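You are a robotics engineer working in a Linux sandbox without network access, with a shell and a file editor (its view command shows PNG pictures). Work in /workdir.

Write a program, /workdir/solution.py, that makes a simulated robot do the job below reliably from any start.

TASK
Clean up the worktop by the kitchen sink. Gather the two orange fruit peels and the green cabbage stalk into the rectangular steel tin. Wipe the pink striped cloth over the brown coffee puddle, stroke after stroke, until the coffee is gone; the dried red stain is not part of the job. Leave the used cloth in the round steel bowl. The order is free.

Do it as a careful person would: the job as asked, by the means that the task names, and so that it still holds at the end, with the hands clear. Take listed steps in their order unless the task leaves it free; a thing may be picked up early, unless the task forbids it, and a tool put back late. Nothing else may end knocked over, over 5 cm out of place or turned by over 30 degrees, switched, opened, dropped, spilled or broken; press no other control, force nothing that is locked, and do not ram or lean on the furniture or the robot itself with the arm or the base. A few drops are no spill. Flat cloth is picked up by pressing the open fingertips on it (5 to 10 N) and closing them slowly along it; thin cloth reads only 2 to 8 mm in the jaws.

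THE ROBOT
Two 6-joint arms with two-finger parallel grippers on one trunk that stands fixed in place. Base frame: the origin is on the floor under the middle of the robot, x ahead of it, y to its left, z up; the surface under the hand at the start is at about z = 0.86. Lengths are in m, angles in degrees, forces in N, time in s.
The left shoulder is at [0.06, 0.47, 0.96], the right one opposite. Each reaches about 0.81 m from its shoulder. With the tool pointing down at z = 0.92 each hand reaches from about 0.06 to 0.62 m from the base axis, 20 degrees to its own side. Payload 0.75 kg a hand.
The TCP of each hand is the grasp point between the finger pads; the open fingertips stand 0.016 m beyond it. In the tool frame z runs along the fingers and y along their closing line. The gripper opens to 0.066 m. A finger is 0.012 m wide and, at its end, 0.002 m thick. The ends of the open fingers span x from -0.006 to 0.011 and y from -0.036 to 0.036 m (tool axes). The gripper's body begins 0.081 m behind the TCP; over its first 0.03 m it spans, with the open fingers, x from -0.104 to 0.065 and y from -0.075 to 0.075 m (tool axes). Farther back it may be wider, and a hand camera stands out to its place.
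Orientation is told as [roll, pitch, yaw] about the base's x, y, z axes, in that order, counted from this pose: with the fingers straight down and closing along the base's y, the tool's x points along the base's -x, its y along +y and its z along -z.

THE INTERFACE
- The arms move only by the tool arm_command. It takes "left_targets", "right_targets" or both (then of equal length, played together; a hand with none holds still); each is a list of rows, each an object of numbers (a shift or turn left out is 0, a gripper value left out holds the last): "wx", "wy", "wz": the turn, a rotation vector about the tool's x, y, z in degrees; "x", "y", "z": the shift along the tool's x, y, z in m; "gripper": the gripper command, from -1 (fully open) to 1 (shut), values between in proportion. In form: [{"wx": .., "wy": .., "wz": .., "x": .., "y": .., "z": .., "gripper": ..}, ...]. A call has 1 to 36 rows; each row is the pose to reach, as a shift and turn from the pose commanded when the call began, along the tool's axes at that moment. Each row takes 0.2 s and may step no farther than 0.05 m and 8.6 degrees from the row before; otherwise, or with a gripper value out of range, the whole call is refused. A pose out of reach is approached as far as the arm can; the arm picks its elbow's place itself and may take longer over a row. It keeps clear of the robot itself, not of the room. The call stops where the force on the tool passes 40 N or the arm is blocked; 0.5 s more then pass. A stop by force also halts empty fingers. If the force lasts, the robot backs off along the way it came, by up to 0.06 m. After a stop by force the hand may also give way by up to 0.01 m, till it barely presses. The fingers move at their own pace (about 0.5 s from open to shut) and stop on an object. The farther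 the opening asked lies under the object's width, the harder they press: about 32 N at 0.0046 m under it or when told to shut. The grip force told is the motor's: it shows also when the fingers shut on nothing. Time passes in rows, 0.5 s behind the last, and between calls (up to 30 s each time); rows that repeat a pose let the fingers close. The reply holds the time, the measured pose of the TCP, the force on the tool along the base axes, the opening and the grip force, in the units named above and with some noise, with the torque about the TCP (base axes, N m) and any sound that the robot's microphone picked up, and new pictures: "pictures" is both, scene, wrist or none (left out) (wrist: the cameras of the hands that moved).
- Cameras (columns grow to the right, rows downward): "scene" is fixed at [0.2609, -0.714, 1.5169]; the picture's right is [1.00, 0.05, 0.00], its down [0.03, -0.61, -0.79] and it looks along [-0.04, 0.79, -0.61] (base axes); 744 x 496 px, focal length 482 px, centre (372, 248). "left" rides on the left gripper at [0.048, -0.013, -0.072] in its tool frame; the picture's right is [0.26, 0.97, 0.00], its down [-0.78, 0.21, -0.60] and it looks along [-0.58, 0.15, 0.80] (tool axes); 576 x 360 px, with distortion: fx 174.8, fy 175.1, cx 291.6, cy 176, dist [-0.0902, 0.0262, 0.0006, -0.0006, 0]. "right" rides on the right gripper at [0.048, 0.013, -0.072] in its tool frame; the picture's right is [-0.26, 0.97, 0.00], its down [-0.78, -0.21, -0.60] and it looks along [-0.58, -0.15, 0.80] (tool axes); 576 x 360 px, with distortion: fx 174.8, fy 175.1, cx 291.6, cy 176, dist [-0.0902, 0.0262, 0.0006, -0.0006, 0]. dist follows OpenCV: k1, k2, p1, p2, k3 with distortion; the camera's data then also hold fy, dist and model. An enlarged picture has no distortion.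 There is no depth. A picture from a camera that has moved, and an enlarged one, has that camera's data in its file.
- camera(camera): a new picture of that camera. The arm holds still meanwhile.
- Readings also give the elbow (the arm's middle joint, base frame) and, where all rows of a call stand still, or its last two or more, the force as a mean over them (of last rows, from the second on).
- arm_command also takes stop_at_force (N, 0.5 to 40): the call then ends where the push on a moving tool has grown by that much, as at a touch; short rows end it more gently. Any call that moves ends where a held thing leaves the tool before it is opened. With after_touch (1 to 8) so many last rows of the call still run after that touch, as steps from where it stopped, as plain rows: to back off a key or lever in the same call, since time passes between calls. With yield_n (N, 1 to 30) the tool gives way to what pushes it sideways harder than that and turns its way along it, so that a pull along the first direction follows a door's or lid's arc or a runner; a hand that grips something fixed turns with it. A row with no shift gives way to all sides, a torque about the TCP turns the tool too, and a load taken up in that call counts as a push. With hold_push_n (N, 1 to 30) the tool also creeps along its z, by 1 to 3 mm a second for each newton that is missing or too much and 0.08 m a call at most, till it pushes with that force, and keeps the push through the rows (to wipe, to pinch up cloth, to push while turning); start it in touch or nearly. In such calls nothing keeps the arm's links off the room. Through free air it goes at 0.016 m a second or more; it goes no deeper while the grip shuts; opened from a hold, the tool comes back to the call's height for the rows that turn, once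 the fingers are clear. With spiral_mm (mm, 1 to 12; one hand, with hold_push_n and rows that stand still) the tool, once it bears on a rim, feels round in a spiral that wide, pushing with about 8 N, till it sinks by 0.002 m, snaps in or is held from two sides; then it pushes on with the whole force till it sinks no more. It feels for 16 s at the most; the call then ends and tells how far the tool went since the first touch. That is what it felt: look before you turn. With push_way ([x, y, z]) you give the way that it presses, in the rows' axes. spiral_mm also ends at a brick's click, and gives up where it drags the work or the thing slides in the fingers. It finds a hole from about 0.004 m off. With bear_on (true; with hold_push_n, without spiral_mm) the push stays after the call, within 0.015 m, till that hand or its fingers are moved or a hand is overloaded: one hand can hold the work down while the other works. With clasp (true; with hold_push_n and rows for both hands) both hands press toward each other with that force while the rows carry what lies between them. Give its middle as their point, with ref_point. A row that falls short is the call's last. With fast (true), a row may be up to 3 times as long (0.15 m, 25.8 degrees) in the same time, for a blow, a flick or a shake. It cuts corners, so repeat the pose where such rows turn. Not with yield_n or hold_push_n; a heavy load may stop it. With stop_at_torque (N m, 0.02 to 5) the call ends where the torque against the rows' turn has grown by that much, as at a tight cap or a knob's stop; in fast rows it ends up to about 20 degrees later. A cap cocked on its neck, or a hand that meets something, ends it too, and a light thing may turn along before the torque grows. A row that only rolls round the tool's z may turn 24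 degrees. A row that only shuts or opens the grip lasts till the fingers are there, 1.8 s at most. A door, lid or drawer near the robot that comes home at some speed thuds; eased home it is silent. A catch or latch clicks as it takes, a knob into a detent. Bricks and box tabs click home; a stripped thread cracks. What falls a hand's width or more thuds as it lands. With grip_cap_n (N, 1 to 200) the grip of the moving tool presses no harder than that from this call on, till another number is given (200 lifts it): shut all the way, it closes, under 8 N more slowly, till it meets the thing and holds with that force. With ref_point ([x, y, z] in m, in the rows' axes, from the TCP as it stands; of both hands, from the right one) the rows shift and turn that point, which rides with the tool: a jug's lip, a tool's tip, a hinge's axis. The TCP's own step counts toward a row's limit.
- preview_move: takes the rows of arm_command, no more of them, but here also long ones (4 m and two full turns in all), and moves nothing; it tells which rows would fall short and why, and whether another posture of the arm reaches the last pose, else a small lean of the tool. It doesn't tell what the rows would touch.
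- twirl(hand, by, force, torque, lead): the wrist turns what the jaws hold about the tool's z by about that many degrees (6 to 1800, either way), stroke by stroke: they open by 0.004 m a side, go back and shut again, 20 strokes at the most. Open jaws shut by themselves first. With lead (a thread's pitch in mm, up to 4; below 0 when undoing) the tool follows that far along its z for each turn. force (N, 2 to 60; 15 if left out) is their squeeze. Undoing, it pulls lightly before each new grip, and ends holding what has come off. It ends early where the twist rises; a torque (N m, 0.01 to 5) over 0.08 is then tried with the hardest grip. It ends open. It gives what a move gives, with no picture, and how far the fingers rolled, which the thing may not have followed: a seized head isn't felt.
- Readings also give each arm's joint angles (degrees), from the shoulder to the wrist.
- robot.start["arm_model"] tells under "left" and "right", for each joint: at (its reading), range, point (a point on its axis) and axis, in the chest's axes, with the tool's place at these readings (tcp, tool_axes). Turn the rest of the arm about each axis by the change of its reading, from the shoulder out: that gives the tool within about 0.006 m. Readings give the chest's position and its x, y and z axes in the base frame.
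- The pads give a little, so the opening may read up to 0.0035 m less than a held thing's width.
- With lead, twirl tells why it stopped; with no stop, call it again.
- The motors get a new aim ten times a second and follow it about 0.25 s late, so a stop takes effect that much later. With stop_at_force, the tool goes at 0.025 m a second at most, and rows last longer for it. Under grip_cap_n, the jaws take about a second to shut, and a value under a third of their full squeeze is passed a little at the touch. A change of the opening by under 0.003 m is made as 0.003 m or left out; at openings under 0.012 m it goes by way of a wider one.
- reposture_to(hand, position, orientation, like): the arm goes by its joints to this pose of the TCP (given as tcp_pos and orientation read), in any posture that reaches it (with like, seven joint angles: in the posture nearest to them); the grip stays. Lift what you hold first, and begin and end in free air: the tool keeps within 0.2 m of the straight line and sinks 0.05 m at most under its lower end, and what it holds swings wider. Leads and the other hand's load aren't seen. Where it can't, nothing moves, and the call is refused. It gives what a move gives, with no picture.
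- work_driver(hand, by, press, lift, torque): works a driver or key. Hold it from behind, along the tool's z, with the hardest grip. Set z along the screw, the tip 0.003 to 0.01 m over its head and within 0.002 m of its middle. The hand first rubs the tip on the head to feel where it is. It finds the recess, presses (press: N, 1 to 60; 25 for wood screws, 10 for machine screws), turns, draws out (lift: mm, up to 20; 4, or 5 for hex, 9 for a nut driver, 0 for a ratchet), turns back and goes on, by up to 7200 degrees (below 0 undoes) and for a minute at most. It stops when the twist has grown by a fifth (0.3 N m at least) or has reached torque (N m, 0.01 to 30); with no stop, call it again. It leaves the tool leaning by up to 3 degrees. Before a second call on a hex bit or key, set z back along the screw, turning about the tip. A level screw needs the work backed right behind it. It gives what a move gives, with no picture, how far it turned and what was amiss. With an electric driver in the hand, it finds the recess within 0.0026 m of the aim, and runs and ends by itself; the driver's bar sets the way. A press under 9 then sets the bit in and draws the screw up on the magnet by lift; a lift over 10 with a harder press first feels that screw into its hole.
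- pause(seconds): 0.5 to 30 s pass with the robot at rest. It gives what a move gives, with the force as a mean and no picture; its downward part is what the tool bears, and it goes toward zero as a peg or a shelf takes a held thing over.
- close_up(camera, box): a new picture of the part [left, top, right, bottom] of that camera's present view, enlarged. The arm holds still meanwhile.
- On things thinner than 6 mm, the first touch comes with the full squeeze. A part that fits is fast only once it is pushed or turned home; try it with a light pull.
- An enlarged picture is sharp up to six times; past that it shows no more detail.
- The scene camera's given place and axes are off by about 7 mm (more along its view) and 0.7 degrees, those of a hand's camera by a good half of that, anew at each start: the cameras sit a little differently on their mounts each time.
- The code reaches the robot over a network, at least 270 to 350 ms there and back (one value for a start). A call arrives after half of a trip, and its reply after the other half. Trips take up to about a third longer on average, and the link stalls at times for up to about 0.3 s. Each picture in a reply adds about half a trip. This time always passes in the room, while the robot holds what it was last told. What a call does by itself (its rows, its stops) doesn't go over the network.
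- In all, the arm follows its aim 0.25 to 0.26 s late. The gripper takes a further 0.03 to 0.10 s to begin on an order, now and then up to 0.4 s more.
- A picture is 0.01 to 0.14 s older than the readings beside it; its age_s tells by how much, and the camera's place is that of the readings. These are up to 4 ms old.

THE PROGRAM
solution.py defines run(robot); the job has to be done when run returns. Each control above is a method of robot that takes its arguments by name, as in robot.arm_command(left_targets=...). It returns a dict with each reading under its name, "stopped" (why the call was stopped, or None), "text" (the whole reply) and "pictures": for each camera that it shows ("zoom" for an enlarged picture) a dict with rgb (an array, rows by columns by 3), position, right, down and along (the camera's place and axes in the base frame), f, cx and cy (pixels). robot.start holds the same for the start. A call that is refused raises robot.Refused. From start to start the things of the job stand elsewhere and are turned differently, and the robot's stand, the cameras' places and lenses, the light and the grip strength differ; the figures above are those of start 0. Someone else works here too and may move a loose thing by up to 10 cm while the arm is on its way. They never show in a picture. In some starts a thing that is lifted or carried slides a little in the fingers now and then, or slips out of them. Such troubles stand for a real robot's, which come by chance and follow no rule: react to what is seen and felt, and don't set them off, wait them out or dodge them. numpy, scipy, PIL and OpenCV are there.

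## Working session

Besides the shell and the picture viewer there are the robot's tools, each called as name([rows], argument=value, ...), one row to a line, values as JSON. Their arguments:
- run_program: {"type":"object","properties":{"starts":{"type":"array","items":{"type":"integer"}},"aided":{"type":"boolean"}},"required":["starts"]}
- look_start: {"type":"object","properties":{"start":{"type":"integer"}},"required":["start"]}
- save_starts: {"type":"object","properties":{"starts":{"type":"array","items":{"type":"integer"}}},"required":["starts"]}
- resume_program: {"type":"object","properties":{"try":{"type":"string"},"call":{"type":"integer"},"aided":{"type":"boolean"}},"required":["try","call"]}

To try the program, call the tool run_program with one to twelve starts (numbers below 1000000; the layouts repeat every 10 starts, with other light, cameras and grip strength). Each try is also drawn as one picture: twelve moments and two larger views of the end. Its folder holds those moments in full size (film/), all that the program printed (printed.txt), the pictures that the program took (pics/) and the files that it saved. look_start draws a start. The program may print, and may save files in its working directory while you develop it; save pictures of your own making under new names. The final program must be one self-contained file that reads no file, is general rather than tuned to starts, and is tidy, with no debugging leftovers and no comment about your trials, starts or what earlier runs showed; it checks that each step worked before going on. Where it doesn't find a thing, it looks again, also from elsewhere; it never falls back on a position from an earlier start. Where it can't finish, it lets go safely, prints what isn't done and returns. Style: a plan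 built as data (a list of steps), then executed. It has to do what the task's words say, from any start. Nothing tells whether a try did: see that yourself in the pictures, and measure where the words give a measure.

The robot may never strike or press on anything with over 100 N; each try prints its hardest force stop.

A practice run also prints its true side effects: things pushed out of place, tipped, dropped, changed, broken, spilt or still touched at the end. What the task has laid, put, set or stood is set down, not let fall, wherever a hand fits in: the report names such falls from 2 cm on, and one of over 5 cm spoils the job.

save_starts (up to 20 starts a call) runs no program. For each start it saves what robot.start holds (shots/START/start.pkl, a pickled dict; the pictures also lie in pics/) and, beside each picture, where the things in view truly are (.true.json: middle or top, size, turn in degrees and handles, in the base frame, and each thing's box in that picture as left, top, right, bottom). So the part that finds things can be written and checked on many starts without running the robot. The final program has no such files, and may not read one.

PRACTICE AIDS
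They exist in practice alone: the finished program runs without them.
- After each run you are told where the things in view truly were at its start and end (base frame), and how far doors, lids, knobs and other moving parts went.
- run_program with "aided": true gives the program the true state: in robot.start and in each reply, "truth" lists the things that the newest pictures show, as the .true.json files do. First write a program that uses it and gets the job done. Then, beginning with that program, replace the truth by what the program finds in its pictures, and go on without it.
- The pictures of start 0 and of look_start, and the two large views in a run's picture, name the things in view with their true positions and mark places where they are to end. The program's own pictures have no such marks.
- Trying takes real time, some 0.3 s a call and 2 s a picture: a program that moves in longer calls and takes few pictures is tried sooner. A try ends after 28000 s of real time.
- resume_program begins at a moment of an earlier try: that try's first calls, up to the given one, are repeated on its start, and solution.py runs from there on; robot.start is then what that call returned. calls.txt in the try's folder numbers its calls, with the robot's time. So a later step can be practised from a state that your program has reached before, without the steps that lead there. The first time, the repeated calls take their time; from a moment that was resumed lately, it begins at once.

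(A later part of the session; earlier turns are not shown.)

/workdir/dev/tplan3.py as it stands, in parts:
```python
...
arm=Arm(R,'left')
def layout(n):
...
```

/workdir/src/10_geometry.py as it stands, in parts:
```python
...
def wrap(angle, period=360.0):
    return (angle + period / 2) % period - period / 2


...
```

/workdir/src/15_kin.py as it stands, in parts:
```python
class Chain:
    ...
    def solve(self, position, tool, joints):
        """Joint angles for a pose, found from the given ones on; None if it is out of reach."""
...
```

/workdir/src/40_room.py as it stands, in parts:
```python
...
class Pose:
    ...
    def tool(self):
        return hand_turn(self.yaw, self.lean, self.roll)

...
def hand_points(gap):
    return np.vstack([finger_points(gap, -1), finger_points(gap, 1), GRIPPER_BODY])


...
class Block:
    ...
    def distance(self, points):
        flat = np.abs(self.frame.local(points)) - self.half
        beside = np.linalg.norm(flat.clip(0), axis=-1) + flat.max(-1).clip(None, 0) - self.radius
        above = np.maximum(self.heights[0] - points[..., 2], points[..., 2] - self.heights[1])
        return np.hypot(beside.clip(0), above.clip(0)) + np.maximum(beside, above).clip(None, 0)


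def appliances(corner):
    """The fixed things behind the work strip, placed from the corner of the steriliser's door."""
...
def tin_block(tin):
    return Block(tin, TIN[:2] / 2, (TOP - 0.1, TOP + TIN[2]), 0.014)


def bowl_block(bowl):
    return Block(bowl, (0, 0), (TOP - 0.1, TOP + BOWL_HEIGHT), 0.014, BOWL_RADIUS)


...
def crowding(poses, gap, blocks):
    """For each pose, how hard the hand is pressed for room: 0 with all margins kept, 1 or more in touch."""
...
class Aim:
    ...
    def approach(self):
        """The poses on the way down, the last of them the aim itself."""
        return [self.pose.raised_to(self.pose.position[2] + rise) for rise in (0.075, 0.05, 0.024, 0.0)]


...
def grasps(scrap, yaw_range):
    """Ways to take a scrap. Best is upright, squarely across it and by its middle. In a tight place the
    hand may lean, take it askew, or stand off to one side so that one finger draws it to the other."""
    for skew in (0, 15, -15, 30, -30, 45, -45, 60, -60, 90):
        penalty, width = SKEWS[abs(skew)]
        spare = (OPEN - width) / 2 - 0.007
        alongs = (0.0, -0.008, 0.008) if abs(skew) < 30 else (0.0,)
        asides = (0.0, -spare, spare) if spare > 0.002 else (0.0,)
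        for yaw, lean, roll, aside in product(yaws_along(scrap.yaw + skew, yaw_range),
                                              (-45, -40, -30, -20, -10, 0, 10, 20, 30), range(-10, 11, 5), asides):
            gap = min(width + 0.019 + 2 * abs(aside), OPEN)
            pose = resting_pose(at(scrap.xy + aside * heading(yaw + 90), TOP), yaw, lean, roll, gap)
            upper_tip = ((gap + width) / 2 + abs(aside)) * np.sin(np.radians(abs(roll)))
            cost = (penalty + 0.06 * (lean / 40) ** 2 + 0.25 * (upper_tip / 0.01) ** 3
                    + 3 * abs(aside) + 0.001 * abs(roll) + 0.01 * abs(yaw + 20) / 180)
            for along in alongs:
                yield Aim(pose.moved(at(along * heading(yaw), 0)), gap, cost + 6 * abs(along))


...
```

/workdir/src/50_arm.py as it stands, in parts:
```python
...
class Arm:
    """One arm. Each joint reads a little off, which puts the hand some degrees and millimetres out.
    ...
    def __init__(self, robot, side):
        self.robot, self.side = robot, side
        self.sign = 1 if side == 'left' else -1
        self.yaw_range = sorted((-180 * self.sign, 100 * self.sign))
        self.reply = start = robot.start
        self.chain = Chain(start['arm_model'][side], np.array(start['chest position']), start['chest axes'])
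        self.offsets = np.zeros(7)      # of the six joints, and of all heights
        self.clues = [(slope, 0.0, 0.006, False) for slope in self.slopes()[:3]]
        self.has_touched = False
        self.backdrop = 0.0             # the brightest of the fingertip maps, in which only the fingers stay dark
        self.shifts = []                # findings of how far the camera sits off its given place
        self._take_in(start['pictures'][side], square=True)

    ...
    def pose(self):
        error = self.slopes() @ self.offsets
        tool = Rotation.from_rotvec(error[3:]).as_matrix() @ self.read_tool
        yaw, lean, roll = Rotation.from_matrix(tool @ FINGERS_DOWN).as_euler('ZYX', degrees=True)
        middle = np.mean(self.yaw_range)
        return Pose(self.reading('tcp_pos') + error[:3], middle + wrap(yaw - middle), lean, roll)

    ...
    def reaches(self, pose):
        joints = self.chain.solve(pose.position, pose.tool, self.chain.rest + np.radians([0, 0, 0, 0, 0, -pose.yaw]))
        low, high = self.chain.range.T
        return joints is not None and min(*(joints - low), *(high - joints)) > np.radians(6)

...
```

View /workdir/dev/z.png

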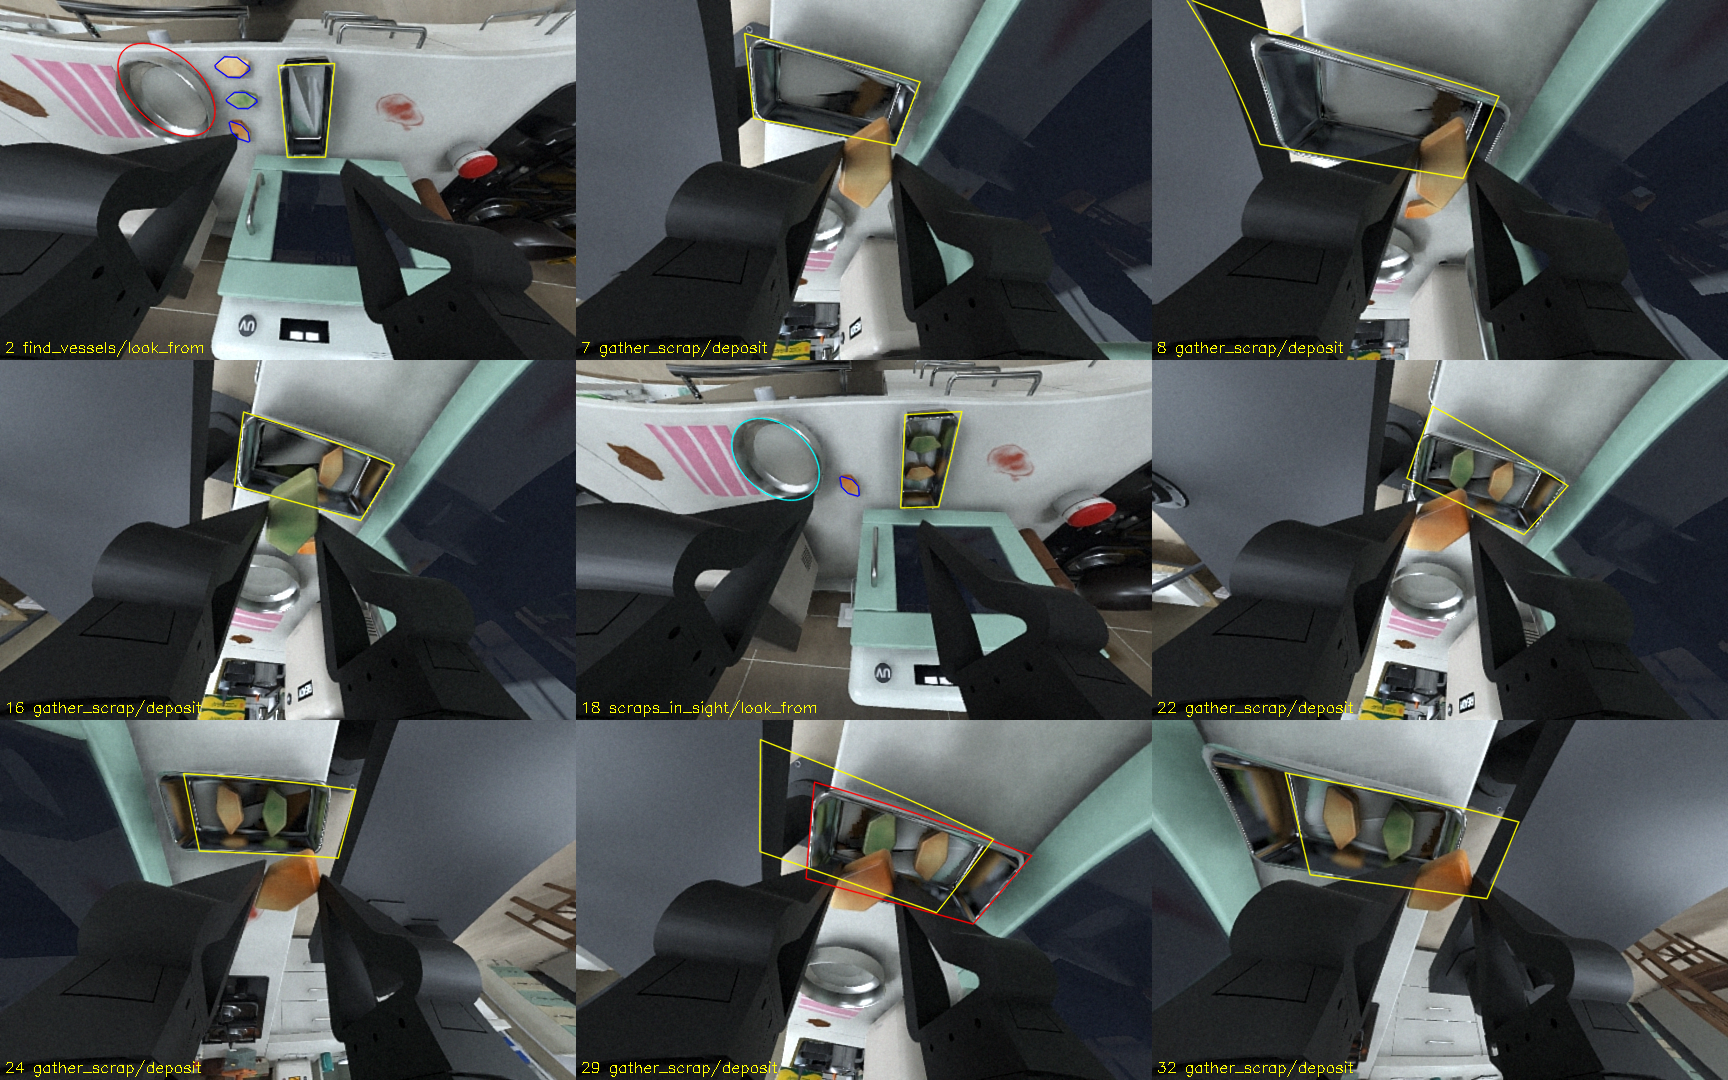

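```bash
cd /workdir && python dev/lg.py 012_start33 0 115 | cut -c1-200 | grep -v "find_door\|find_bowl" | sed 's/ C(.*//' | head -150
```

```text
1 r attempt/find_appliances (241,-348,1122) (0,-17,14) F (5,6,8) g65.9/0 
2 l attempt/find_appliances (241,93,1114) (1,-17,-16) F (6,-16,8) g65.9/0 
3 PIC0 attempt/find_appliances TRUE p(326,56,867)122.0 T(398,211,890)-34.0 s(384,54,867)-90.0 p(458,62,867)-85.0
5 PIC1 find_vessels/look_from 
       find_tin (397,208)57° s0.65
       find_scraps p(456,60)-84° s0.79 p(326,52)-57° s0.81 s(382,51)-89° s0.71
7 PIC2 find_vessels/look_from 
       find_tin (399,209)56° s0.43
       find_scraps p(458,59)-83° s0.71 p(327,52)-57° s0.82 s(383,53)89° s0.70
9 PIC3 scraps_in_sight/look_from 
       find_tin (398,209)57° s0.54
       find_scraps p(457,59)-86° s0.79 p(326,52)-59° s0.84 s(383,52)89° s0.71
       best_aim (327,50,876) -59,0,0 c2.2 t0.0
12 PIC4 come_down_on/sight 
       find_scraps p(326,52)-57° s0.80 s(383,51)-90° s0.58
13 l come_down_on/follow (328,48,903) (3,-2,-62) F (1,-3,5) g50.0/0 
14 PIC5 come_down_on/sight 
       find_scraps p(326,52)-58° s0.74
15 l grip/sink (328,49,876) (3,-2,-62) F (4,-7,2) g50.0/0 row 10 (left hand): force
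16 l grip/sink (327,51,876) (3,-1,-62) F (-4,7,-2) g50.0/0 row 2 (left hand): force
17 l grip/set_gap (328,52,878) (2,0,-62) F (-8,13,0) g29.5/4 
       touch miss -2.6 offsets [-1.   0.5 -0.7  2.7  1.8  1.1] 1.3
18 l gather_scrap/pick (326,54,889) (2,1,-62) F (-1,2,-7) g29.5/4 
19 l gather_scrap/pick (329,49,984) (2,1,-62) F (0,0,-8) g29.5/4 
20 PIC6 gather_scrap/deposit TRUE p(330,53,975)118.0^2 T(398,211,890)-34.0 s(384,54,867)-90.0 p(458,62,867)-85.0
       best_aim (380,191,882) -33,0,0 c124.7 t64.8
22 PIC7 gather_scrap/deposit TRUE p(386,189,1020)145.0^3 T(398,211,890)-34.0 s(384,54,867)-90.0 p(458,62,867)-85.0
       find_tin (397,208)54° s0.47
23 l gather_scrap/deposit (378,192,971) (2,-3,-38) F (5,-5,5) g29.5/4 
24 PIC8 gather_scrap/deposit TRUE p(379,194,960)143.0^2 T(398,211,890)-34.0 s(384,54,867)-90.0 p(458,62,867)-85.0
       find_tin (396,208)54° s0.33
25 l settle/follow (380,188,966) (2,-2,-39) F (1,-1,6) g29.5/4 
26 l deposit/sink (380,190,882) (2,-2,-39) F (2,-2,6) g29.5/4 
27 l deposit/set_gap (379,190,880) (2,-2,-38) F (-4,5,3) g38.4/0 
28 l gather_scrap/deposit (379,192,976) (3,1,-38) F (0,-2,-8) g38.4/0 
30 PIC9 scraps_in_sight/look_from TRUE p(381,193,871)143.0 T(398,211,890)-34.0 s(384,54,867)-90.0 p(458,62,867)-85.0
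       find_tin (399,211)58° s0.54
       find_scraps p(457,60)-86° s0.82 s(383,52)89° s0.73
       best_aim (383,53,877) 89,-10,0 c9.8 t0.0
33 PIC10 come_down_on/sight 
       find_scraps s(382,54)88° s0.75
34 l come_down_on/follow (383,44,901) (-3,-10,88) F (17,-26,2) g50.9/0 
35 PIC11 come_down_on/sight 
       find_scraps s(382,53)87° s0.75
36 l grip/sink (384,50,878) (-4,-9,87) F (8,-14,5) g51.1/0 row 11 (left hand): force
37 l grip/sink (384,50,878) (-4,-9,87) F (-9,13,-2) g50.9/0 row 2 (left hand): force
38 l grip/set_gap (384,50,878) (-4,-9,87) F (12,-17,8) g30.2/4 
       touch miss -0.5 offsets [-1.   0.5 -0.6  2.6  1.8  1.1] 1.2
39 l gather_scrap/pick (385,50,897) (-3,-10,87) F (-7,9,-5) g30.0/4 
40 l gather_scrap/pick (385,35,999) (-4,-9,87) F (-5,9,-2) g30.0/3 
41 PIC12 gather_scrap/deposit TRUE p(381,193,871)143.0 T(398,211,890)-34.0 s(386,39,988)-91.0^1 p(458,62,867)-85.0
       best_aim (382,182,896) -32,-10,-5 c256.3 t0.0
43 PIC13 gather_scrap/deposit TRUE p(381,193,871)143.0 T(398,211,890)-34.0 s(383,177,1009)149.0^5 p(458,62,867)-85.0
       find_tin (396,209)56° s0.50
44 l gather_scrap/deposit (378,180,963) (-3,-12,-37) F (10,-9,2) g30.0/4 
45 PIC14 gather_scrap/deposit TRUE p(381,193,871)143.0 T(398,211,890)-34.0 s(375,185,952)147.0^5 p(458,62,867)-85.0
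       find_tin (396,208)55° s0.36
46 l deposit/sink (382,177,909) (-2,-14,-38) F (2,-1,7) g30.0/4 
47 l deposit/set_gap (382,177,908) (-2,-14,-38) F (2,-1,6) g39.0/0 
48 l gather_scrap/deposit (380,178,974) (-2,-11,-38) F (1,-2,-8) g39.0/0 
50 PIC15 scraps_in_sight/look_from TRUE p(381,193,871)142.0 T(398,211,890)-34.0 s(379,181,885)144.0 p(458,62,867)-85.0
       find_tin (400,212)56° s0.62
       find_scraps p(458,61)-86° s0.81
       best_aim (444,54,883) 79,-10,-10 c384.6 t444.8
53 PIC16 come_down_on/sight 
       find_scraps p(455,62)-83° s0.80
54 l come_down_on/follow (438,49,894) (-11,-12,77) F (17,-24,0) g65.9/0 
55 PIC17 come_down_on/sight 
       find_scraps p(455,61)-83° s0.75
56 l settle/follow (437,46,918) (-13,-11,77) F (12,-18,3) g65.9/0 
57 l grip/sink (445,50,902) (-14,-10,77) F (-1,2,-1) g65.9/0 row 9 (left hand): force
58 l grip/sink (445,50,905) (-14,-10,77) F (2,-2,2) g65.9/0 row 3 (left hand): force
59 l attempt/withdraw (425,40,991) (-14,-10,77) F (-8,11,-3) g65.9/0 
61 PIC18 scraps_in_sight/look_from 
       find_tin (402,213)57° s0.64
       find_scraps p(457,61)-85° s0.81
       best_aim (444,55,883) 80,-10,-10 c384.6 t542.6
64 PIC19 come_down_on/sight 
       find_scraps p(455,62)-83° s0.80
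65 l come_down_on/follow (436,48,898) (-12,-12,78) F (10,-15,2) g65.9/0 
66 PIC20 come_down_on/sight 
       find_scraps p(455,62)-83° s0.76
67 l settle/follow (437,46,901) (-12,-12,77) F (15,-21,2) g65.9/0 
68 l settle/follow (438,48,907) (-12,-12,77) F (16,-24,1) g65.9/0 
69 l grip/sink (444,48,899) (-13,-11,77) F (6,-7,-1) g65.9/0 row 6 (left hand): force
70 l grip/sink (444,48,896) (-13,-11,77) F (9,-12,2) g65.9/0 row 2 (left hand): force
71 l grip/sink (443,51,886) (-13,-11,77) F (-9,13,-3) g65.9/0 row 5 (left hand): force
72 l grip/sink (446,51,886) (-13,-10,77) F (12,-15,5) g65.9/0 row 4 (left hand): force
73 l grip/set_gap (444,52,885) (-13,-11,77) F (-1,2,0) g32.3/5 
       touch miss 0.0 offsets [-1.1  0.5 -0.6  2.7  1.8  1.1] 1.2
74 l gather_scrap/pick (441,52,901) (-12,-12,78) F (-5,8,-6) g32.3/5 
75 l gather_scrap/pick (421,36,1003) (-14,-10,78) F (-14,24,-7) g32.3/5 
76 PIC21 gather_scrap/deposit TRUE p(381,193,871)142.0 T(398,211,890)-34.0 s(379,181,885)144.0 p(425,48,985)-90.0^1
       best_aim (399,219,896) -33,0,10 c331.4 t28.9
80 PIC22 gather_scrap/deposit TRUE p(381,193,871)142.0 T(398,211,890)-34.0 s(379,181,885)144.0 p(407,224,1014)160.0^22
       find_tin (395,208)56° s0.38
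81 l gather_scrap/deposit (397,211,966) (13,-2,-36) F (1,-1,6) g32.3/5 
82 PIC23 gather_scrap/deposit TRUE p(381,193,871)142.0 T(398,211,890)-34.0 s(379,181,885)144.0 p(401,217,948)161.0^23
       find_tin (396,208)55° s0.32
83 l deposit/sink (397,208,898) (12,-2,-39) F (1,-1,8) g32.1/5 
84 l deposit/set_gap (398,209,898) (13,-2,-39) F (0,0,10) g40.9/0 
85 l gather_scrap/deposit (396,211,975) (13,1,-39) F (0,-1,-9) g41.2/0 
87 PIC24 scraps_in_sight/look_from TRUE p(379,191,871)143.0 T(398,211,890)-34.0 s(369,165,879)146.0^90 p(402,218,871)154.0
       find_tin (400,213)56° s0.61
       find_scraps 
89 PIC25 scraps_in_sight/look_from 
       find_tin (398,210)55° s0.64
       find_scraps 
91 PIC26 scraps_in_sight/look_from 
       find_tin (396,210)56° s0.61
       find_scraps 
93 PIC27 scraps_in_sight/look_from 
       find_tin (391,213)53° s0.47
       find_scraps 
96 PIC28 search/look_from 
       find_patch [('array', (934, 2), array([ 0.39777944, -0.41977998])), np.float64(0.0)]
98 PIC29 search/look_from 
       find_patch [('array', (5848, 2), array([ 0.40243228, -0.25007951])), np.float64(0.0)]
       best_aim (402,-250,878) -90,0,0 c0.0 t0.0
100 r wipe/pinch_cloth (407,-247,922) (3,0,-90) F (2,2,5) g65.9/0 
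101 PIC30 wipe/pinch_cloth 
       find_patch [('array', (5074, 2), array([ 0.40036224, -0.24835627])), np.float64(0.29434447300771205)]
102 r pinch_cloth/sink (407,-247,877) (3,0,-90) F (0,0,1) g65.9/0 row 14 (right hand): force
103 r pinch_cloth/sink (406,-247,877) (2,0,-90) F (-4,-2,-2) g65.9/0 row 3 (right hand): force
104 r wipe/pinch_cloth (411,-245,877) (4,1,-89) F (-2,-1,12) g1.9/32 
       best_aim (396,-320,878) -90,0,0 c0.0 t0.0
       best_aim (396,-520,878) -90,0,0 c0.0 t0.0
       best_aim (396,-320,878) -90,0,0 c0.0 t0.0
       best_aim (372,-320,878) -90,0,0 c0.0 t0.0
       best_aim (372,-520,878) -90,0,0 c0.0 t0.0
       best_aim (372,-320,878) -90,0,0 c0.0 t0.0
       best_aim (400,-320,878) -90,0,0 c160.0 t0.0
       best_aim (420,-520,878) -90,0,0 c0.0 t0.0
       best_aim (400,-320,878) -90,0,0 c160.0 t0.0
105 r stroke/follow (398,-325,877) (4,0,-90) F (-10,-10,10) g1.9/34 
106 r stroke/follow (374,-319,877) (4,0,-90) F (-9,-11,11) g1.9/33 
107 r stroke/follow (402,-320,877) (4,0,-90) F (-9,-10,10) g1.9/33 
108 r stroke/follow (397,-319,877) (4,0,-90) F (-10,-9,10) g1.9/33 
109 r stroke/follow (374,-319,877) (4,0,-90) F (-9,-11,10) g1.9/32 
110 r stroke/follow (402,-320,877) (4,0,-90) F (-9,-10,9) g1.9/33 
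113 PIC31 coffee_left/look_aside TRUE p(379,191,871)143.0 T(398,211,890)-34.0 s(369,165,879)146.0^90 p(402,218,871)154.0
       coffee_film []
114 PIC32 lower_into_bowl/look_aside 
       best_aim (402,-86,878) -90,0,0 c120.0 t0.0
```

```bash
cd /workdir && python dev/lg.py 012_start38 0 125 | cut -c1-200 | grep -v "find_door" | sed 's/ C(353[^ ]*//' | head -130; cat dev/tplan3.py
```

```text
1 r attempt/find_appliances (242,-348,1122) (1,-17,15) F (5,6,10) g65.9/0 
2 l attempt/find_appliances (242,97,1113) (-1,-13,-15) F (7,-15,8) g65.9/0 
3 PIC0 attempt/find_appliances TRUE p(229,49,867)-90.0 T(304,197,890)77.0 s(290,66,867)16.0 p(376,33,867)173.0 C(303,-253,861) B(290,-80,880)-90.0
5 PIC1 find_vessels/look_from 
       find_tin (304,197)166° s0.43
       find_bowl (290,-78)2° s0.43
       find_scraps p(382,34)-10° s0.83 p(232,53)-86° s0.84 s(291,68)15° s0.75
7 PIC2 find_vessels/look_from 
       find_tin (302,199)167° s0.62
       find_bowl (288,-78)2° s0.32
       find_scraps p(379,34)-1° s0.79 p(231,53)88° s0.79 s(290,68)17° s0.66
9 PIC3 scraps_in_sight/look_from 
       find_tin (303,200)167° s0.42
       find_bowl (288,-77)7° s0.28
       find_scraps p(379,34)-5° s0.80 p(230,53)88° s0.82 s(290,68)20° s0.72
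       best_aim (221,50,877) -77,-10,0 c55.4 t0.0
12 PIC4 come_down_on/sight 
       find_scraps p(230,52)89° s0.77 s(289,67)18° s0.72
13 l come_down_on/follow (222,51,902) (-2,-11,-76) F (1,-2,6) g65.9/0 
14 PIC5 come_down_on/sight 
       find_scraps p(229,52)90° s0.73
15 l grip/sink (223,47,880) (-2,-11,-75) F (-2,2,0) g65.9/0 row 8 (left hand): force
16 l grip/sink (224,45,880) (-2,-11,-75) F (0,-2,0) g65.9/0 row 4 (left hand): force
17 l grip/set_gap (220,46,880) (-2,-11,-76) F (1,-6,3) g29.8/3 
       touch miss 1.1 offsets [ 0.6  0.1  0.3 -2.   0.1  0.4] 0.2
18 l gather_scrap/pick (219,52,893) (-2,-9,-76) F (-1,-1,-8) g29.6/3 
19 l gather_scrap/pick (216,67,986) (-2,-9,-75) F (0,-1,-7) g29.6/3 
20 PIC6 gather_scrap/deposit TRUE p(218,67,973)-81.0^1 T(304,197,890)77.0 s(290,66,867)16.0 p(376,33,867)173.0 C(303,-253,861) B(290,-80,880)-90.0
       best_aim (279,209,882) 77,0,0 c129.4 t27.7
23 PIC7 gather_scrap/deposit TRUE p(278,206,1020)72.0^9 T(304,197,890)77.0 s(290,66,867)16.0 p(376,33,867)173.0 C(303,-253,861) B(290,-80,880)-90.0
       find_tin (303,200)168° s0.47
24 l gather_scrap/deposit (277,205,973) (0,3,78) F (0,-2,5) g29.6/3 
25 PIC8 gather_scrap/deposit TRUE p(280,205,961)72.0^10 T(304,197,890)77.0 s(290,66,867)16.0 p(376,33,867)173.0 C(303,-253,861) B(290,-80,880)-90.0
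       find_tin (329,194)168° s0.36
26 PIC9 gather_scrap/deposit TRUE p(279,205,960)72.0^10 T(304,197,890)77.0 s(290,66,867)16.0 p(376,33,867)173.0 C(303,-253,861) B(290,-80,880)-90.0
       best_aim (302,204,885) 78,-10,5 c194.5 t1.2
28 PIC10 gather_scrap/deposit TRUE p(302,204,1017)75.0^5 T(304,197,890)77.0 s(290,66,867)16.0 p(376,33,867)173.0 C(303,-253,861) B(290,-80,880)-90.0
       find_tin (332,196)175° s0.36
29 l gather_scrap/deposit (303,198,968) (6,-8,85) F (1,-1,6) g29.6/3 
30 PIC11 gather_scrap/deposit TRUE p(305,200,956)80.0^4 T(304,197,890)77.0 s(290,66,867)16.0 p(376,33,867)173.0 C(303,-253,861) B(290,-80,880)-90.0
       find_tin (331,195)172° s0.27
       find_tin (301,200)167° s0.38
31 PIC12 gather_scrap/deposit 
       best_aim (274,211,885) 77,-10,5 c194.4 t0.0
33 PIC13 gather_scrap/deposit TRUE p(277,212,1003)74.0^6 T(304,197,890)77.0 s(290,66,867)16.0 p(376,33,867)173.0 C(303,-253,861) B(290,-80,880)-90.0
       find_tin (300,200)168° s0.49
34 l gather_scrap/deposit (273,207,972) (5,-8,78) F (6,-6,4) g29.6/3 
35 PIC14 gather_scrap/deposit TRUE p(275,209,961)73.0^4 T(304,197,890)77.0 s(290,66,867)16.0 p(376,33,867)173.0 C(303,-253,861) B(290,-80,880)-90.0
       find_tin (301,200)167° s0.38
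36 l deposit/sink (274,206,891) (5,-8,78) F (1,-2,5) g29.6/3 
37 l deposit/set_gap (273,206,890) (5,-8,78) F (0,0,1) g38.6/0 
38 l gather_scrap/deposit (272,208,982) (7,-9,78) F (1,-1,-8) g38.6/0 
40 PIC15 scraps_in_sight/look_from TRUE p(275,208,871)73.0 T(304,197,890)77.0 s(290,66,867)16.0 p(376,33,867)173.0 C(303,-253,861) B(290,-80,880)-90.0
       find_tin (302,199)166° s0.40
       find_bowl (288,-78)3° s0.32
       find_scraps p(378,35)-5° s0.80 s(289,68)20° s0.69
       best_aim (286,68,881) 20,-30,-5 c52.0 t0.0
43 PIC16 come_down_on/sight 
       find_scraps s(287,68)16° s0.69
44 l come_down_on/follow (272,64,903) (-5,-28,21) F (-1,-2,5) g49.6/0 
45 PIC17 come_down_on/sight 
       find_scraps s(287,68)14° s0.65
46 l settle/follow (269,64,902) (-5,-28,22) F (0,-3,4) g49.6/0 
47 l grip/sink (283,67,880) (-5,-28,21) F (-2,4,0) g49.8/0 row 10 (left hand): force
48 l grip/sink (283,67,880) (-5,-28,22) F (-2,5,0) g49.8/0 row 3 (left hand): force
49 l grip/set_gap (283,67,880) (-5,-28,22) F (-1,3,0) g29.9/4 
       touch miss -0.1 offsets [ 0.6  0.1  0.4 -1.9  0.2  0.4] 0.2
50 l pick/draw_out (269,83,880) (-4,-28,21) F (6,-14,-5) g29.9/3 
51 l draw_out/set_gap (268,83,880) (-4,-28,21) F (5,-15,-4) g49.9/0 
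54 PIC18 scraps_in_sight/look_from TRUE p(275,208,871)73.0 T(304,197,890)77.0 s(276,82,867)16.0 p(376,33,867)173.0 C(303,-253,861) B(290,-80,880)-90.0
       find_tin (302,200)167° s0.41
       find_bowl (270,-61)2° s0.23
       find_scraps p(378,35)-5° s0.80 s(274,84)21° s0.72
       best_aim (273,83,878) 21,-20,0 c17.3 t0.0
57 PIC19 come_down_on/sight 
       find_scraps s(273,83)16° s0.70
58 l come_down_on/follow (264,77,902) (0,-18,21) F (0,-3,7) g49.9/0 
59 PIC20 come_down_on/sight 
       find_scraps s(272,82)16° s0.67
60 l settle/follow (262,76,904) (0,-18,22) F (1,-2,5) g49.9/0 
61 l grip/sink (270,81,878) (0,-18,22) F (0,2,0) g49.9/0 row 9 (left hand): force
62 l grip/sink (269,82,878) (0,-18,22) F (-1,3,0) g49.8/0 row 2 (left hand): force
63 l grip/set_gap (268,82,879) (0,-18,22) F (-2,8,0) g29.0/5 
       touch miss 0.1 offsets [ 0.6  0.   0.4 -1.9  0.1  0.4] 0.2
64 l gather_scrap/pick (261,82,888) (2,-19,21) F (1,0,-9) g29.0/6 
65 l gather_scrap/pick (229,66,986) (2,-19,21) F (1,0,-8) g29.0/6 
66 PIC21 gather_scrap/deposit TRUE p(275,208,871)73.0 T(304,197,890)77.0 s(236,67,976)17.0^2 p(376,33,867)173.0 C(303,-253,861) B(290,-80,880)-90.0
       best_aim (316,198,884) 77,0,-5 c179.4 t3.0
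68 PIC22 gather_scrap/deposit TRUE p(275,208,871)73.0 T(304,197,890)77.0 s(317,198,1015)72.0^23 p(376,33,867)173.0 C(303,-253,861) B(290,-80,880)-90.0
       find_tin (303,200)168° s0.44
69 l gather_scrap/deposit (317,196,975) (-6,3,78) F (2,0,6) g28.8/5 
70 PIC23 gather_scrap/deposit TRUE p(275,208,871)73.0 T(304,197,890)77.0 s(320,198,958)72.0^24 p(376,33,867)173.0 C(303,-253,861) B(290,-80,880)-90.0
       find_tin (304,200)167° s0.36
71 l deposit/sink (320,193,887) (-5,2,78) F (0,-1,10) g29.1/7 
72 l deposit/set_gap (320,192,886) (-5,2,78) F (-1,0,1) g38.1/0 
73 l gather_scrap/deposit (318,196,979) (-3,0,78) F (0,-1,-8) g38.1/0 
75 PIC24 scraps_in_sight/look_from TRUE p(275,208,871)73.0 T(304,197,890)77.0 s(320,196,871)75.0 p(376,33,867)173.0 C(303,-253,861) B(290,-80,880)-90.0
       find_tin (302,201)167° s0.41
       find_bowl (288,-76)3° s0.33
       find_scraps p(377,35)-4° s0.79
       best_aim (383,33,882) 11,-20,10 c195.2 t837.5
77 PIC25 scraps_in_sight/look_from 
       find_tin (302,199)167° s0.42
       find_bowl (270,-62)-0° s0.21
       find_scraps p(377,35)-5° s0.80
       best_aim (383,33,882) 10,-20,10 c195.1 t814.8
78 PIC26 scraps_in_sight/look_from 
       find_tin (302,200)167° s0.42
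       find_bowl (288,-78)-0° s0.28
       find_scraps p(378,35)-5° s0.80
       best_aim (384,33,882) 10,-20,10 c195.2 t859.4
79 PIC27 scraps_in_sight/look_from 
       find_tin (302,200)167° s0.42
       find_bowl (293,-43)11° s0.17
       find_scraps p(378,35)-6° s0.80
       best_aim (384,33,882) 9,-20,10 c195.1 t834.9
80 PIC28 scraps_in_sight/look_from 
       find_tin (302,200)167° s0.41
       find_bowl (288,-78)-4° s0.28
       find_scraps p(377,35)-6° s0.80
       best_aim (383,33,882) 9,-20,10 c195.1 t821.3
83 PIC29 search/look_from 
       find_patch [('array', (917, 2), array([ 0.29789531, -0.41827394])), np.float64(0.0)]
85 PIC30 search/look_from 
       find_patch [('array', (5775, 2), array([ 0.30011498, -0.24802115])), np.float64(0.0)]
       best_aim (300,-248,878) -90,0,0 c0.0 t0.0
87 r wipe/pinch_cloth (302,-247,916) (1,2,-89) F (1,2,7) g65.9/0 
88 PIC31 wipe/pinch_cloth 
       find_patch [('array', (4793, 2), array([ 0.29663593, -0.24759564])), np.float64(0.33697135061391537)]
89 r pinch_cloth/sink (303,-246,877) (2,2,-90) F (0,1,0) g65.9/0 row 13 (right hand): force
import sys; sys.path.insert(0,'/workdir/dev')
from load import *
class R: start=pickle.load(open('/workdir/shots/0/start.pkl','rb'))
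arm=Arm(R,'left')
def layout(n):
    T={}
    P=next(pics(f'006_start{20+n}'))
    for t in P[4]['truth']: T.setdefault(t['name'],[]).append(t)
    piv=np.array(T['steriliser door'][0]['pivot']); corner=piv[:2]-[0,0.33]
    S=[Thing(np.array(t['centre'][:2]),t['yaw']) for k in('fruit peel','cabbage stalk') for t in T[k]]
    t=T['steel loaf tin'][0]; tin=Thing(np.array(t['centre'][:2]),t['yaw']+90)
    bowl=Thing(np.array(T['scrap bowl'][0]['centre'][:2]))
    S.sort(key=lambda s:s.xy[0]); return corner,S,tin,bowl
if __name__=='__main__':
  for n in range(10):
    corner,S,tin,bowl=layout(n)
    f=lambda t:f"({(t.xy-corner)[0]*1000:.0f},{(t.xy-corner)[1]*1000:.0f}){wrap(t.yaw,180):.0f}"
    B=appliances(corner)+[tin_block(tin),bowl_block(bowl)]
    g=best_aim(grasps(S[-1],arm.yaw_range),B,arm.reaches)
    print(n,corner.round(3),*[f(s) for s in S],'tin',f(tin),'bowl',f(bowl),f"| skew {wrap(g.pose.yaw-S[-1].yaw,180)} {g.pose.angles} t{g.tight:.2f}")
    H=hand_points(g.gap); P=np.vstack([H@p.tool.T+p.position for p in g.approach()])
    t0=time.time(); g=best_aim(grasps(S[-1],arm.yaw_range),B,arm.reaches)
    print('      ',f'c{g.cost:.2f} gap {g.gap:.3f} {time.time()-t0:.1f}s',*[n+f'{int(1000*d.min())}'+f"@{d.argmin()//len(H)}{(H[d.argmin()%len(H)]*1000).astype(int)}" for n,d in zip(('door','handle','dryer','lid','gap','tin','bowl'),(b.distance(P) for b in B)) if d.min()<0.018])
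```

```bash
cd /workdir && cat > dev/t1.py <<'E'
import sys; sys.path.insert(0,'/workdir/dev')
from tplan3 import *
print(np.degrees(arm.chain.range).round(0).tolist(), np.degrees(arm.chain.rest).round(0))
for yaw in (-230,-200,-180,-90,0,90,110):
    p=Pose(np.array([0.38,0.03,0.88]),yaw,0,0)
    j=arm.chain.solve(p.position,p.tool,arm.chain.rest+np.radians([0,0,0,0,0,-yaw]))
    print(yaw,None if j is None else np.degrees(j).round(0),arm.reaches(p))
E
python dev/t1.py; python dev/tplan3.py
```

```text
[[-175.0, 175.0], [-104.0, 70.0], [2.0, 178.0], [-175.0, 175.0], [-105.0, 126.0], [-175.0, 175.0]] [ 60.  17.  58.   0. 105.  60.]
-230 [ 54.  43.  58.  -0.  79. 184.] False
-200 [ 54.  43.  58.  -0.  79. 214.] False
-180 [ 54.  43.  58.  -0.  79. 234.] False
-90 [ 54.  43.  58.  -0.  79. -36.] True
0 [54. 43. 58.  0. 79. 54.] True
90 [  54.   43.   58.    0.   79. -216.] False
110 [  54.   43.   58.    0.   79. -196.] False
0 [0.459 0.115] (-185,-10)74 (-125,-11)-90 (-56,-1)-63 tin (-85,153)-44 bowl (-119,-145)0 | skew 45.0 [-18. -40.   5.] t0.05
       c0.36 gap 0.066 1.0s handle17@3[-89  21 -81] bowl17@3[ 27 -61 -48]
1 [0.509 0.065] (-180,-16)-90 (-118,-8)88 (-70,-16)-90 tin (-115,191)65 bowl (-119,-145)0 | skew 0.0 [ 90. -10. -10.] t0.08
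       c0.11 gap 0.050 1.2s door16@3[-18 -75 -70]
2 [0.459 0.115] (-180,-16)-90 (-125,-11)-90 (-57,-24)30 tin (-118,107)4 bowl (-119,-145)0 | skew 15.0 [ 45. -30.   5.] t0.96
       c0.17 gap 0.066 2.4s handle17@3[-104   21  -81] bowl0@3[ 25 -38 -40]
3 [0.509 0.065] (-183,-9)-58 (-125,-11)-90 (-51,-3)-85 tin (-111,146)57 bowl (-88,-151)0 | skew -15.0 [ 80. -10. -10.] t0.49
       c0.38 gap 0.066 2.0s door10@3[-30 -61 -48] handle12@3[-61 -21 -81]
4 [0.459 0.115] (-189,3)77 (-125,-11)-90 (-39,7)66 tin (-108,172)29 bowl (-122,-153)0 | skew -90.0 [-24. -45.  10.] t0.27
       c0.90 gap 0.066 2.0s handle10@3[-89  21 -81]
5 [0.409 0.115] (-180,-16)-90 (-125,-11)-90 (-57,-16)-90 tin (-139,70)-1 bowl (-119,-145)0 | skew 0.0 [ 90. -20. -10.] t0.13
       c0.12 gap 0.050 1.1s handle15@3[-89 -21 -81] bowl12@3[ 27  53 -48]
6 [0.459 0.065] (-180,-16)-90 (-125,-11)-90 (-58,-22)-31 tin (-111,181)-49 bowl (-100,-151)0 | skew 15.0 [-16. -45.   0.] t0.00
       c0.10 gap 0.052 0.2s bowl15@3[ 18 -75 -70]
7 [0.409 0.065] (-133,78)44 (-125,-11)-90 (-61,9)-21 tin (-101,213)-63 bowl (-119,-145)0 | skew 0.0 [-21. -40.   5.] t0.02
       c0.13 gap 0.066 0.5s
8 [0.409 0.065] (-180,-16)-90 (-119,1)16 (-33,-32)-7 tin (-105,132)-13 bowl (-119,-145)0 | skew -15.0 [-22. -45.   0.] t0.72
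       c0.14 gap 0.052 1.6s handle5@3[-30  54 -64] bowl8@3[ 27 -54 -48]
9 [0.459 0.165] (-180,-16)-90 (-157,78)-37 (-47,78)48 tin (-84,212)55 bowl (-119,-145)0 | skew -30.0 [ 18. -45.   0.] t0.18
       c0.20 gap 0.066 1.8s handle13@3[-75 -21 -81] tin11@3[  5  75 -70]
```

```bash
cd /workdir && python - <<'E'
import re
s=open('src/50_arm.py').read()
s=s.replace("np.radians([0, 0, 0, 0, 0, -pose.yaw]))","np.radians([0, 0, 0, 0, 0, self.sign * pose.yaw]))")
s=s.replace("sorted((-180 * self.sign, 100 * self.sign))","sorted((-215 * self.sign, 105 * self.sign))")
open('src/50_arm.py','w').write(s)
s=open('src/40_room.py').read()
s=s.replace("(-45, -40, -30, -20, -10, 0, 10, 20, 30)","(-45, -40, -30, -20, -10, 0, 10, 20, 25, 30, 35)")
open('src/40_room.py','w').write(s)
E
cat > dev/t1.py <<'E'
import sys; sys.path.insert(0,'/workdir/dev')
from tplan3 import *
r=Arm(R,'right')
for a,y in((arm,0.03),(r,-0.2)):
  for yaw in (-200,-180,-90,0,90,110):
    p=Pose(np.array([0.38,y,0.88]),yaw*a.sign,0,0)
    j=a.chain.solve(p.position,p.tool,a.chain.rest+np.radians([0,0,0,0,0,a.sign*p.yaw]))
    print(p.yaw,None if j is None else np.degrees(j).round(0),a.reaches(p))
E
python dev/t1.py; python dev/tplan3.py
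```

```text
-200 [  54.   43.   58.   -0.   79. -146.] True
-180 [  54.   43.   58.   -0.   79. -126.] True
-90 [ 54.  43.  58.  -0.  79. -36.] True
0 [54. 43. 58.  0. 79. 54.] True
90 [ 54.  43.  58.   0.  79. 144.] True
110 [ 54.  43.  58.   0.  79. 164.] True
200 [  40.   19.   99.   -0.   61. -160.] True
180 [  40.   19.   99.   -0.   61. -140.] True
90 [ 40.  19.  99.  -0.  61. -50.] True
0 [40. 19. 99.  0. 61. 40.] True
-90 [ 40.  19.  99.   0.  61. 130.] True
-110 [ 40.  19.  99.   0.  61. 150.] True
0 [0.459 0.115] (-185,-10)74 (-125,-11)-90 (-56,-1)-63 tin (-85,153)-44 bowl (-119,-145)0 | skew 30.0 [-213.   35.   -5.] t0.17
       c0.22 gap 0.066 1.6s handle13@3[ 27 -61 -48] tin12@3[-18 -75 -70]
1 [0.509 0.065] (-180,-16)-90 (-118,-8)88 (-70,-16)-90 tin (-115,191)65 bowl (-119,-145)0 | skew 0.0 [-90.  10.  10.] t0.02
       c0.10 gap 0.050 1.0s bowl15@3[-27 -50 -40]
2 [0.459 0.115] (-180,-16)-90 (-125,-11)-90 (-57,-24)30 tin (-118,107)4 bowl (-119,-145)0 | skew 30.0 [-120.   20.    5.] t0.08
       c0.18 gap 0.066 1.6s handle15@3[ 68   0 -68] bowl17@3[-27  38 -40]
3 [0.509 0.065] (-183,-9)-58 (-125,-11)-90 (-51,-3)-85 tin (-111,146)57 bowl (-88,-151)0 | skew -15.0 [ 80. -10. -10.] t0.49
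       c0.38 gap 0.066 3.2s door10@3[-30 -61 -48] handle12@3[-61 -21 -81]
4 [0.459 0.115] (-189,3)77 (-125,-11)-90 (-39,7)66 tin (-108,172)29 bowl (-122,-153)0 | skew -90.0 [-24. -45.  10.] t0.27
       c0.90 gap 0.066 2.8s handle10@3[-89  21 -81]
5 [0.409 0.115] (-180,-16)-90 (-125,-11)-90 (-57,-16)-90 tin (-139,70)-1 bowl (-119,-145)0 | skew -15.0 [-105.   20.    5.] t0.13
       c0.11 gap 0.052 1.4s handle14@3[ 68  13 -68] bowl11@3[-27 -31 -40]
6 [0.459 0.065] (-180,-16)-90 (-125,-11)-90 (-58,-22)-31 tin (-111,181)-49 bowl (-100,-151)0 | skew 15.0 [-196.   35.    0.] t0.00
       c0.08 gap 0.052 0.3s bowl14@3[ 20  44 -24]
7 [0.409 0.065] (-133,78)44 (-125,-11)-90 (-61,9)-21 tin (-101,213)-63 bowl (-119,-145)0 | skew 15.0 [-186.   35.   -5.] t0.01
       c0.14 gap 0.052 0.8s
8 [0.409 0.065] (-180,-16)-90 (-119,1)16 (-33,-32)-7 tin (-105,132)-13 bowl (-119,-145)0 | skew 45.0 [-142.   20.   -5.] t0.29
       c0.31 gap 0.066 2.4s door11@3[ 68 -13 -68] handle17@3[ 68 -27 -68] bowl14@3[-30  39 -48]
9 [0.459 0.165] (-180,-16)-90 (-157,78)-37 (-47,78)48 tin (-84,212)55 bowl (-119,-145)0 | skew -30.0 [ 18. -45.   0.] t0.18
       c0.20 gap 0.066 2.1s handle13@3[-75 -21 -81] tin11@3[  5  75 -70]
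```

```bash
cd /workdir && cat > dev/t2.py <<'E'
import sys; sys.path.insert(0,'/workdir/dev')
from tplan3 import *
n=int(sys.argv[1]); corner,S,tin,bowl=layout(n)
B=appliances(corner)+[tin_block(tin),bowl_block(bowl)]
res=[]
for g in grasps(S[-1],arm.yaw_range):
    g.tight=crowding(g.approach(),g.gap,B).max()
    if g.cost+g.tight<float(sys.argv[2]): res.append(g)
res.sort(key=lambda g:g.cost+g.tight); seen=set()
for g in res:
    key=(round(g.pose.yaw),)
    if key in seen: continue
    seen.add(key)
    H=hand_points(g.gap); P=np.vstack([H@p.tool.T+p.position for p in g.approach()])
    p=g.approach()
    J=[arm.chain.solve(q.position,q.tool,arm.chain.rest+np.radians([0,0,0,0,0,q.yaw])) for q in (p[0],p[-1])]
    print(f"skew {wrap(g.pose.yaw-S[-1].yaw,180):.0f} {g.pose.angles} c{g.cost:.2f} t{g.tight:.2f} gap{g.gap:.3f}",arm.reaches(p[0]),arm.reaches(p[-1]),None if J[1] is None else np.degrees(J[1]).round(0),*[n+f'{int(1000*d.min())}'+f"{(H[d.argmin()%len(H)]*1000).astype(int)}" for n,d in zip(('door','handle','dryer','lid','gap','tin','bowl'),(b.distance(P) for b in B)) if d.min()<0.018])
E
for n in 8 4 3; do echo L$n; python dev/t2.py $n 1.5; done
```

```text
L8
skew 45 [-142.   20.   -5.] c0.32 t0.26 gap0.066 False True [ 62.  51.  46. -19.  91. -79.] door11[ 68 -13 -68] bowl14[-30  39 -48]
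skew 30 [-157.   25.    5.] c0.15 t0.68 gap0.058 True True [ 64.  37.  74. -27.  65. -84.] door16[ 68 -13 -68] handle11[ 68 -27 -68] bowl5[-24  51 -32]
skew -15 [-22. -45.   0.] c0.14 t0.72 gap0.052 True True [ 65.  26. 103. -64.  33.  93.] handle5[-30  54 -64] bowl8[ 27 -54 -48]
skew 60 [-127.   25.   -5.] c0.57 t0.34 gap0.066 False True [ 62.  60.  30. -21. 105. -67.] dryer17[  5  75 -98] bowl6[-104   21  -81]
skew 0 [-187.   35.   10.] c0.20 t0.82 gap0.050 True True [ 63.  25.  99. -42.  34. -96.] handle6[ 68 -27 -68] bowl5[-27  50 -40]
skew 15 [  8. -20.  10.] c0.20 t0.83 gap0.052 True True [ 62.  45.  57. -22.  82.  75.] door17[-104   21  -81] handle8[-18  75 -70] gap4[-104  -21 -128] bowl4[ 25 -51 -40]
skew 0 [ -7. -45. -10.] c0.22 t0.84 gap0.050 True True [ 66.  25. 103. -65.  34. 106.] handle10[-104   21 -112] bowl3[ 27 -53 -48]
skew 15 [-172.   30.    5.] c0.08 t1.07 gap0.052 True True [ 64.  32.  84. -34.  54. -91.] handle13[ 33 -45 -70] bowl0[-24  48 -32]
skew -15 [-202.   35.    0.] c0.12 t1.03 gap0.052 True True [  63.   26.   97.  -40.   36. -110.] handle0[ 27 -54 -64] bowl9[-30  54 -48]
skew 30 [ 23. -30.   5.] c0.19 t1.01 gap0.066 True True [ 65.  47.  57. -30.  83.  95.] door8[-104   21  -81] bowl2[ 25 -58 -40]
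skew -30 [-37. -40.  10.] c0.32 t1.14 gap0.058 True True [ 64.  26.  99. -52.  34.  70.] door12[-12  38   0] handle0[-30  56 -72] bowl11[ 27 -56 -48]
L4
skew -90 [-24. -45.  10.] c0.90 t0.27 gap0.066 True True [ 57.  21. 111. -69.  34.  92.] handle10[-89  21 -81]
skew -45 [-159.   35.   -5.] c0.35 t0.91 gap0.066 True True [ 58.  33.  85. -39.  67. -82.] handle1[ 68 -27 -68] bowl13[-30  61 -64]
skew -30 [-144.   35.   10.] c0.45 t0.85 gap0.066 True True [ 58.  28.  93. -43.  58. -66.] handle4[ 68  13 -68] bowl7[-104   21  -81]
skew -60 [  6. -40.  10.] c0.85 t0.53 gap0.066 True True [ 60.  31.  90. -47.  62.  94.] door15[-104    6  -81] handle9[-104   21  -81] bowl9[ 27 -61 -64]
skew -30 [ 36. -45. -10.] c0.48 t0.91 gap0.066 True True [ 61.  31.  93. -53.  63. 122.] handle1[-104   -7  -81] bowl10[ 68 -27 -96]
skew -15 [-129.   25.   10.] c0.21 t1.27 gap0.052 True True [ 56.  32.  82. -29.  66. -63.] handle0[ 68  13 -68] bowl6[-104  -21  -81]
L3
skew 0 [ 95. -20. -10.] c0.38 t0.18 gap0.066 False False None door12[-30 -61 -48] bowl17[ 68  27 -68]
skew 0 [-85.  20.  10.] c0.38 t0.25 gap0.066 False False None door14[ 27  61 -48] handle13[ 68  27 -68] bowl13[-30 -39 -48]
skew -15 [ 80. -20. -10.] c0.40 t0.26 gap0.066 False True [ 55.  57.  34. -21.  96. 132.] door17[-30 -61 -48] handle11[-89 -21 -81] bowl17[ 68  27 -68]
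skew -15 [-100.   25.    5.] c0.16 t0.65 gap0.066 False False None handle9[ 68  27 -68] bowl6[-104  -21  -81]
skew 60 [-205.   30.   -5.] c0.58 t0.34 gap0.066 True True [  52.   32.   84.  -27.   42. -135.] handle9[ 54 -27 -68] tin13[-61 -21 -81]
skew 60 [-25. -40.  10.] c0.85 t0.20 gap0.066 True True [ 56.  32.  89. -48.  39.  67.] handle13[-27  58 -40] tin10[ 33  45 -70]
skew -45 [-130.   25.   10.] c0.57 t0.61 gap0.066 True True [ 55.  47.  56. -28.  76. -70.] handle5[ 68   0 -68] bowl10[-104    6  -81]
skew -30 [-115.   25.    5.] c0.15 t1.03 gap0.058 False True [ 55.  61.  28. -24.  99. -64.] handle3[ 68  13 -68] bowl5[-104  -21  -81]
skew -60 [-145.   35.   10.] c0.84 t0.49 gap0.066 True True [ 58.  42.  68. -39.  66. -75.] handle16[ 68   0 -68] tin15[  5 -75 -70] bowl4[-27  58 -40]
skew 15 [-70.  25.  10.] c0.35 t1.13 gap0.066 False False None door10[ 18  75 -70] dryer16[-104   21  -81] lid15[ -35   35 -195] bowl1[-30 -61 -48]
```

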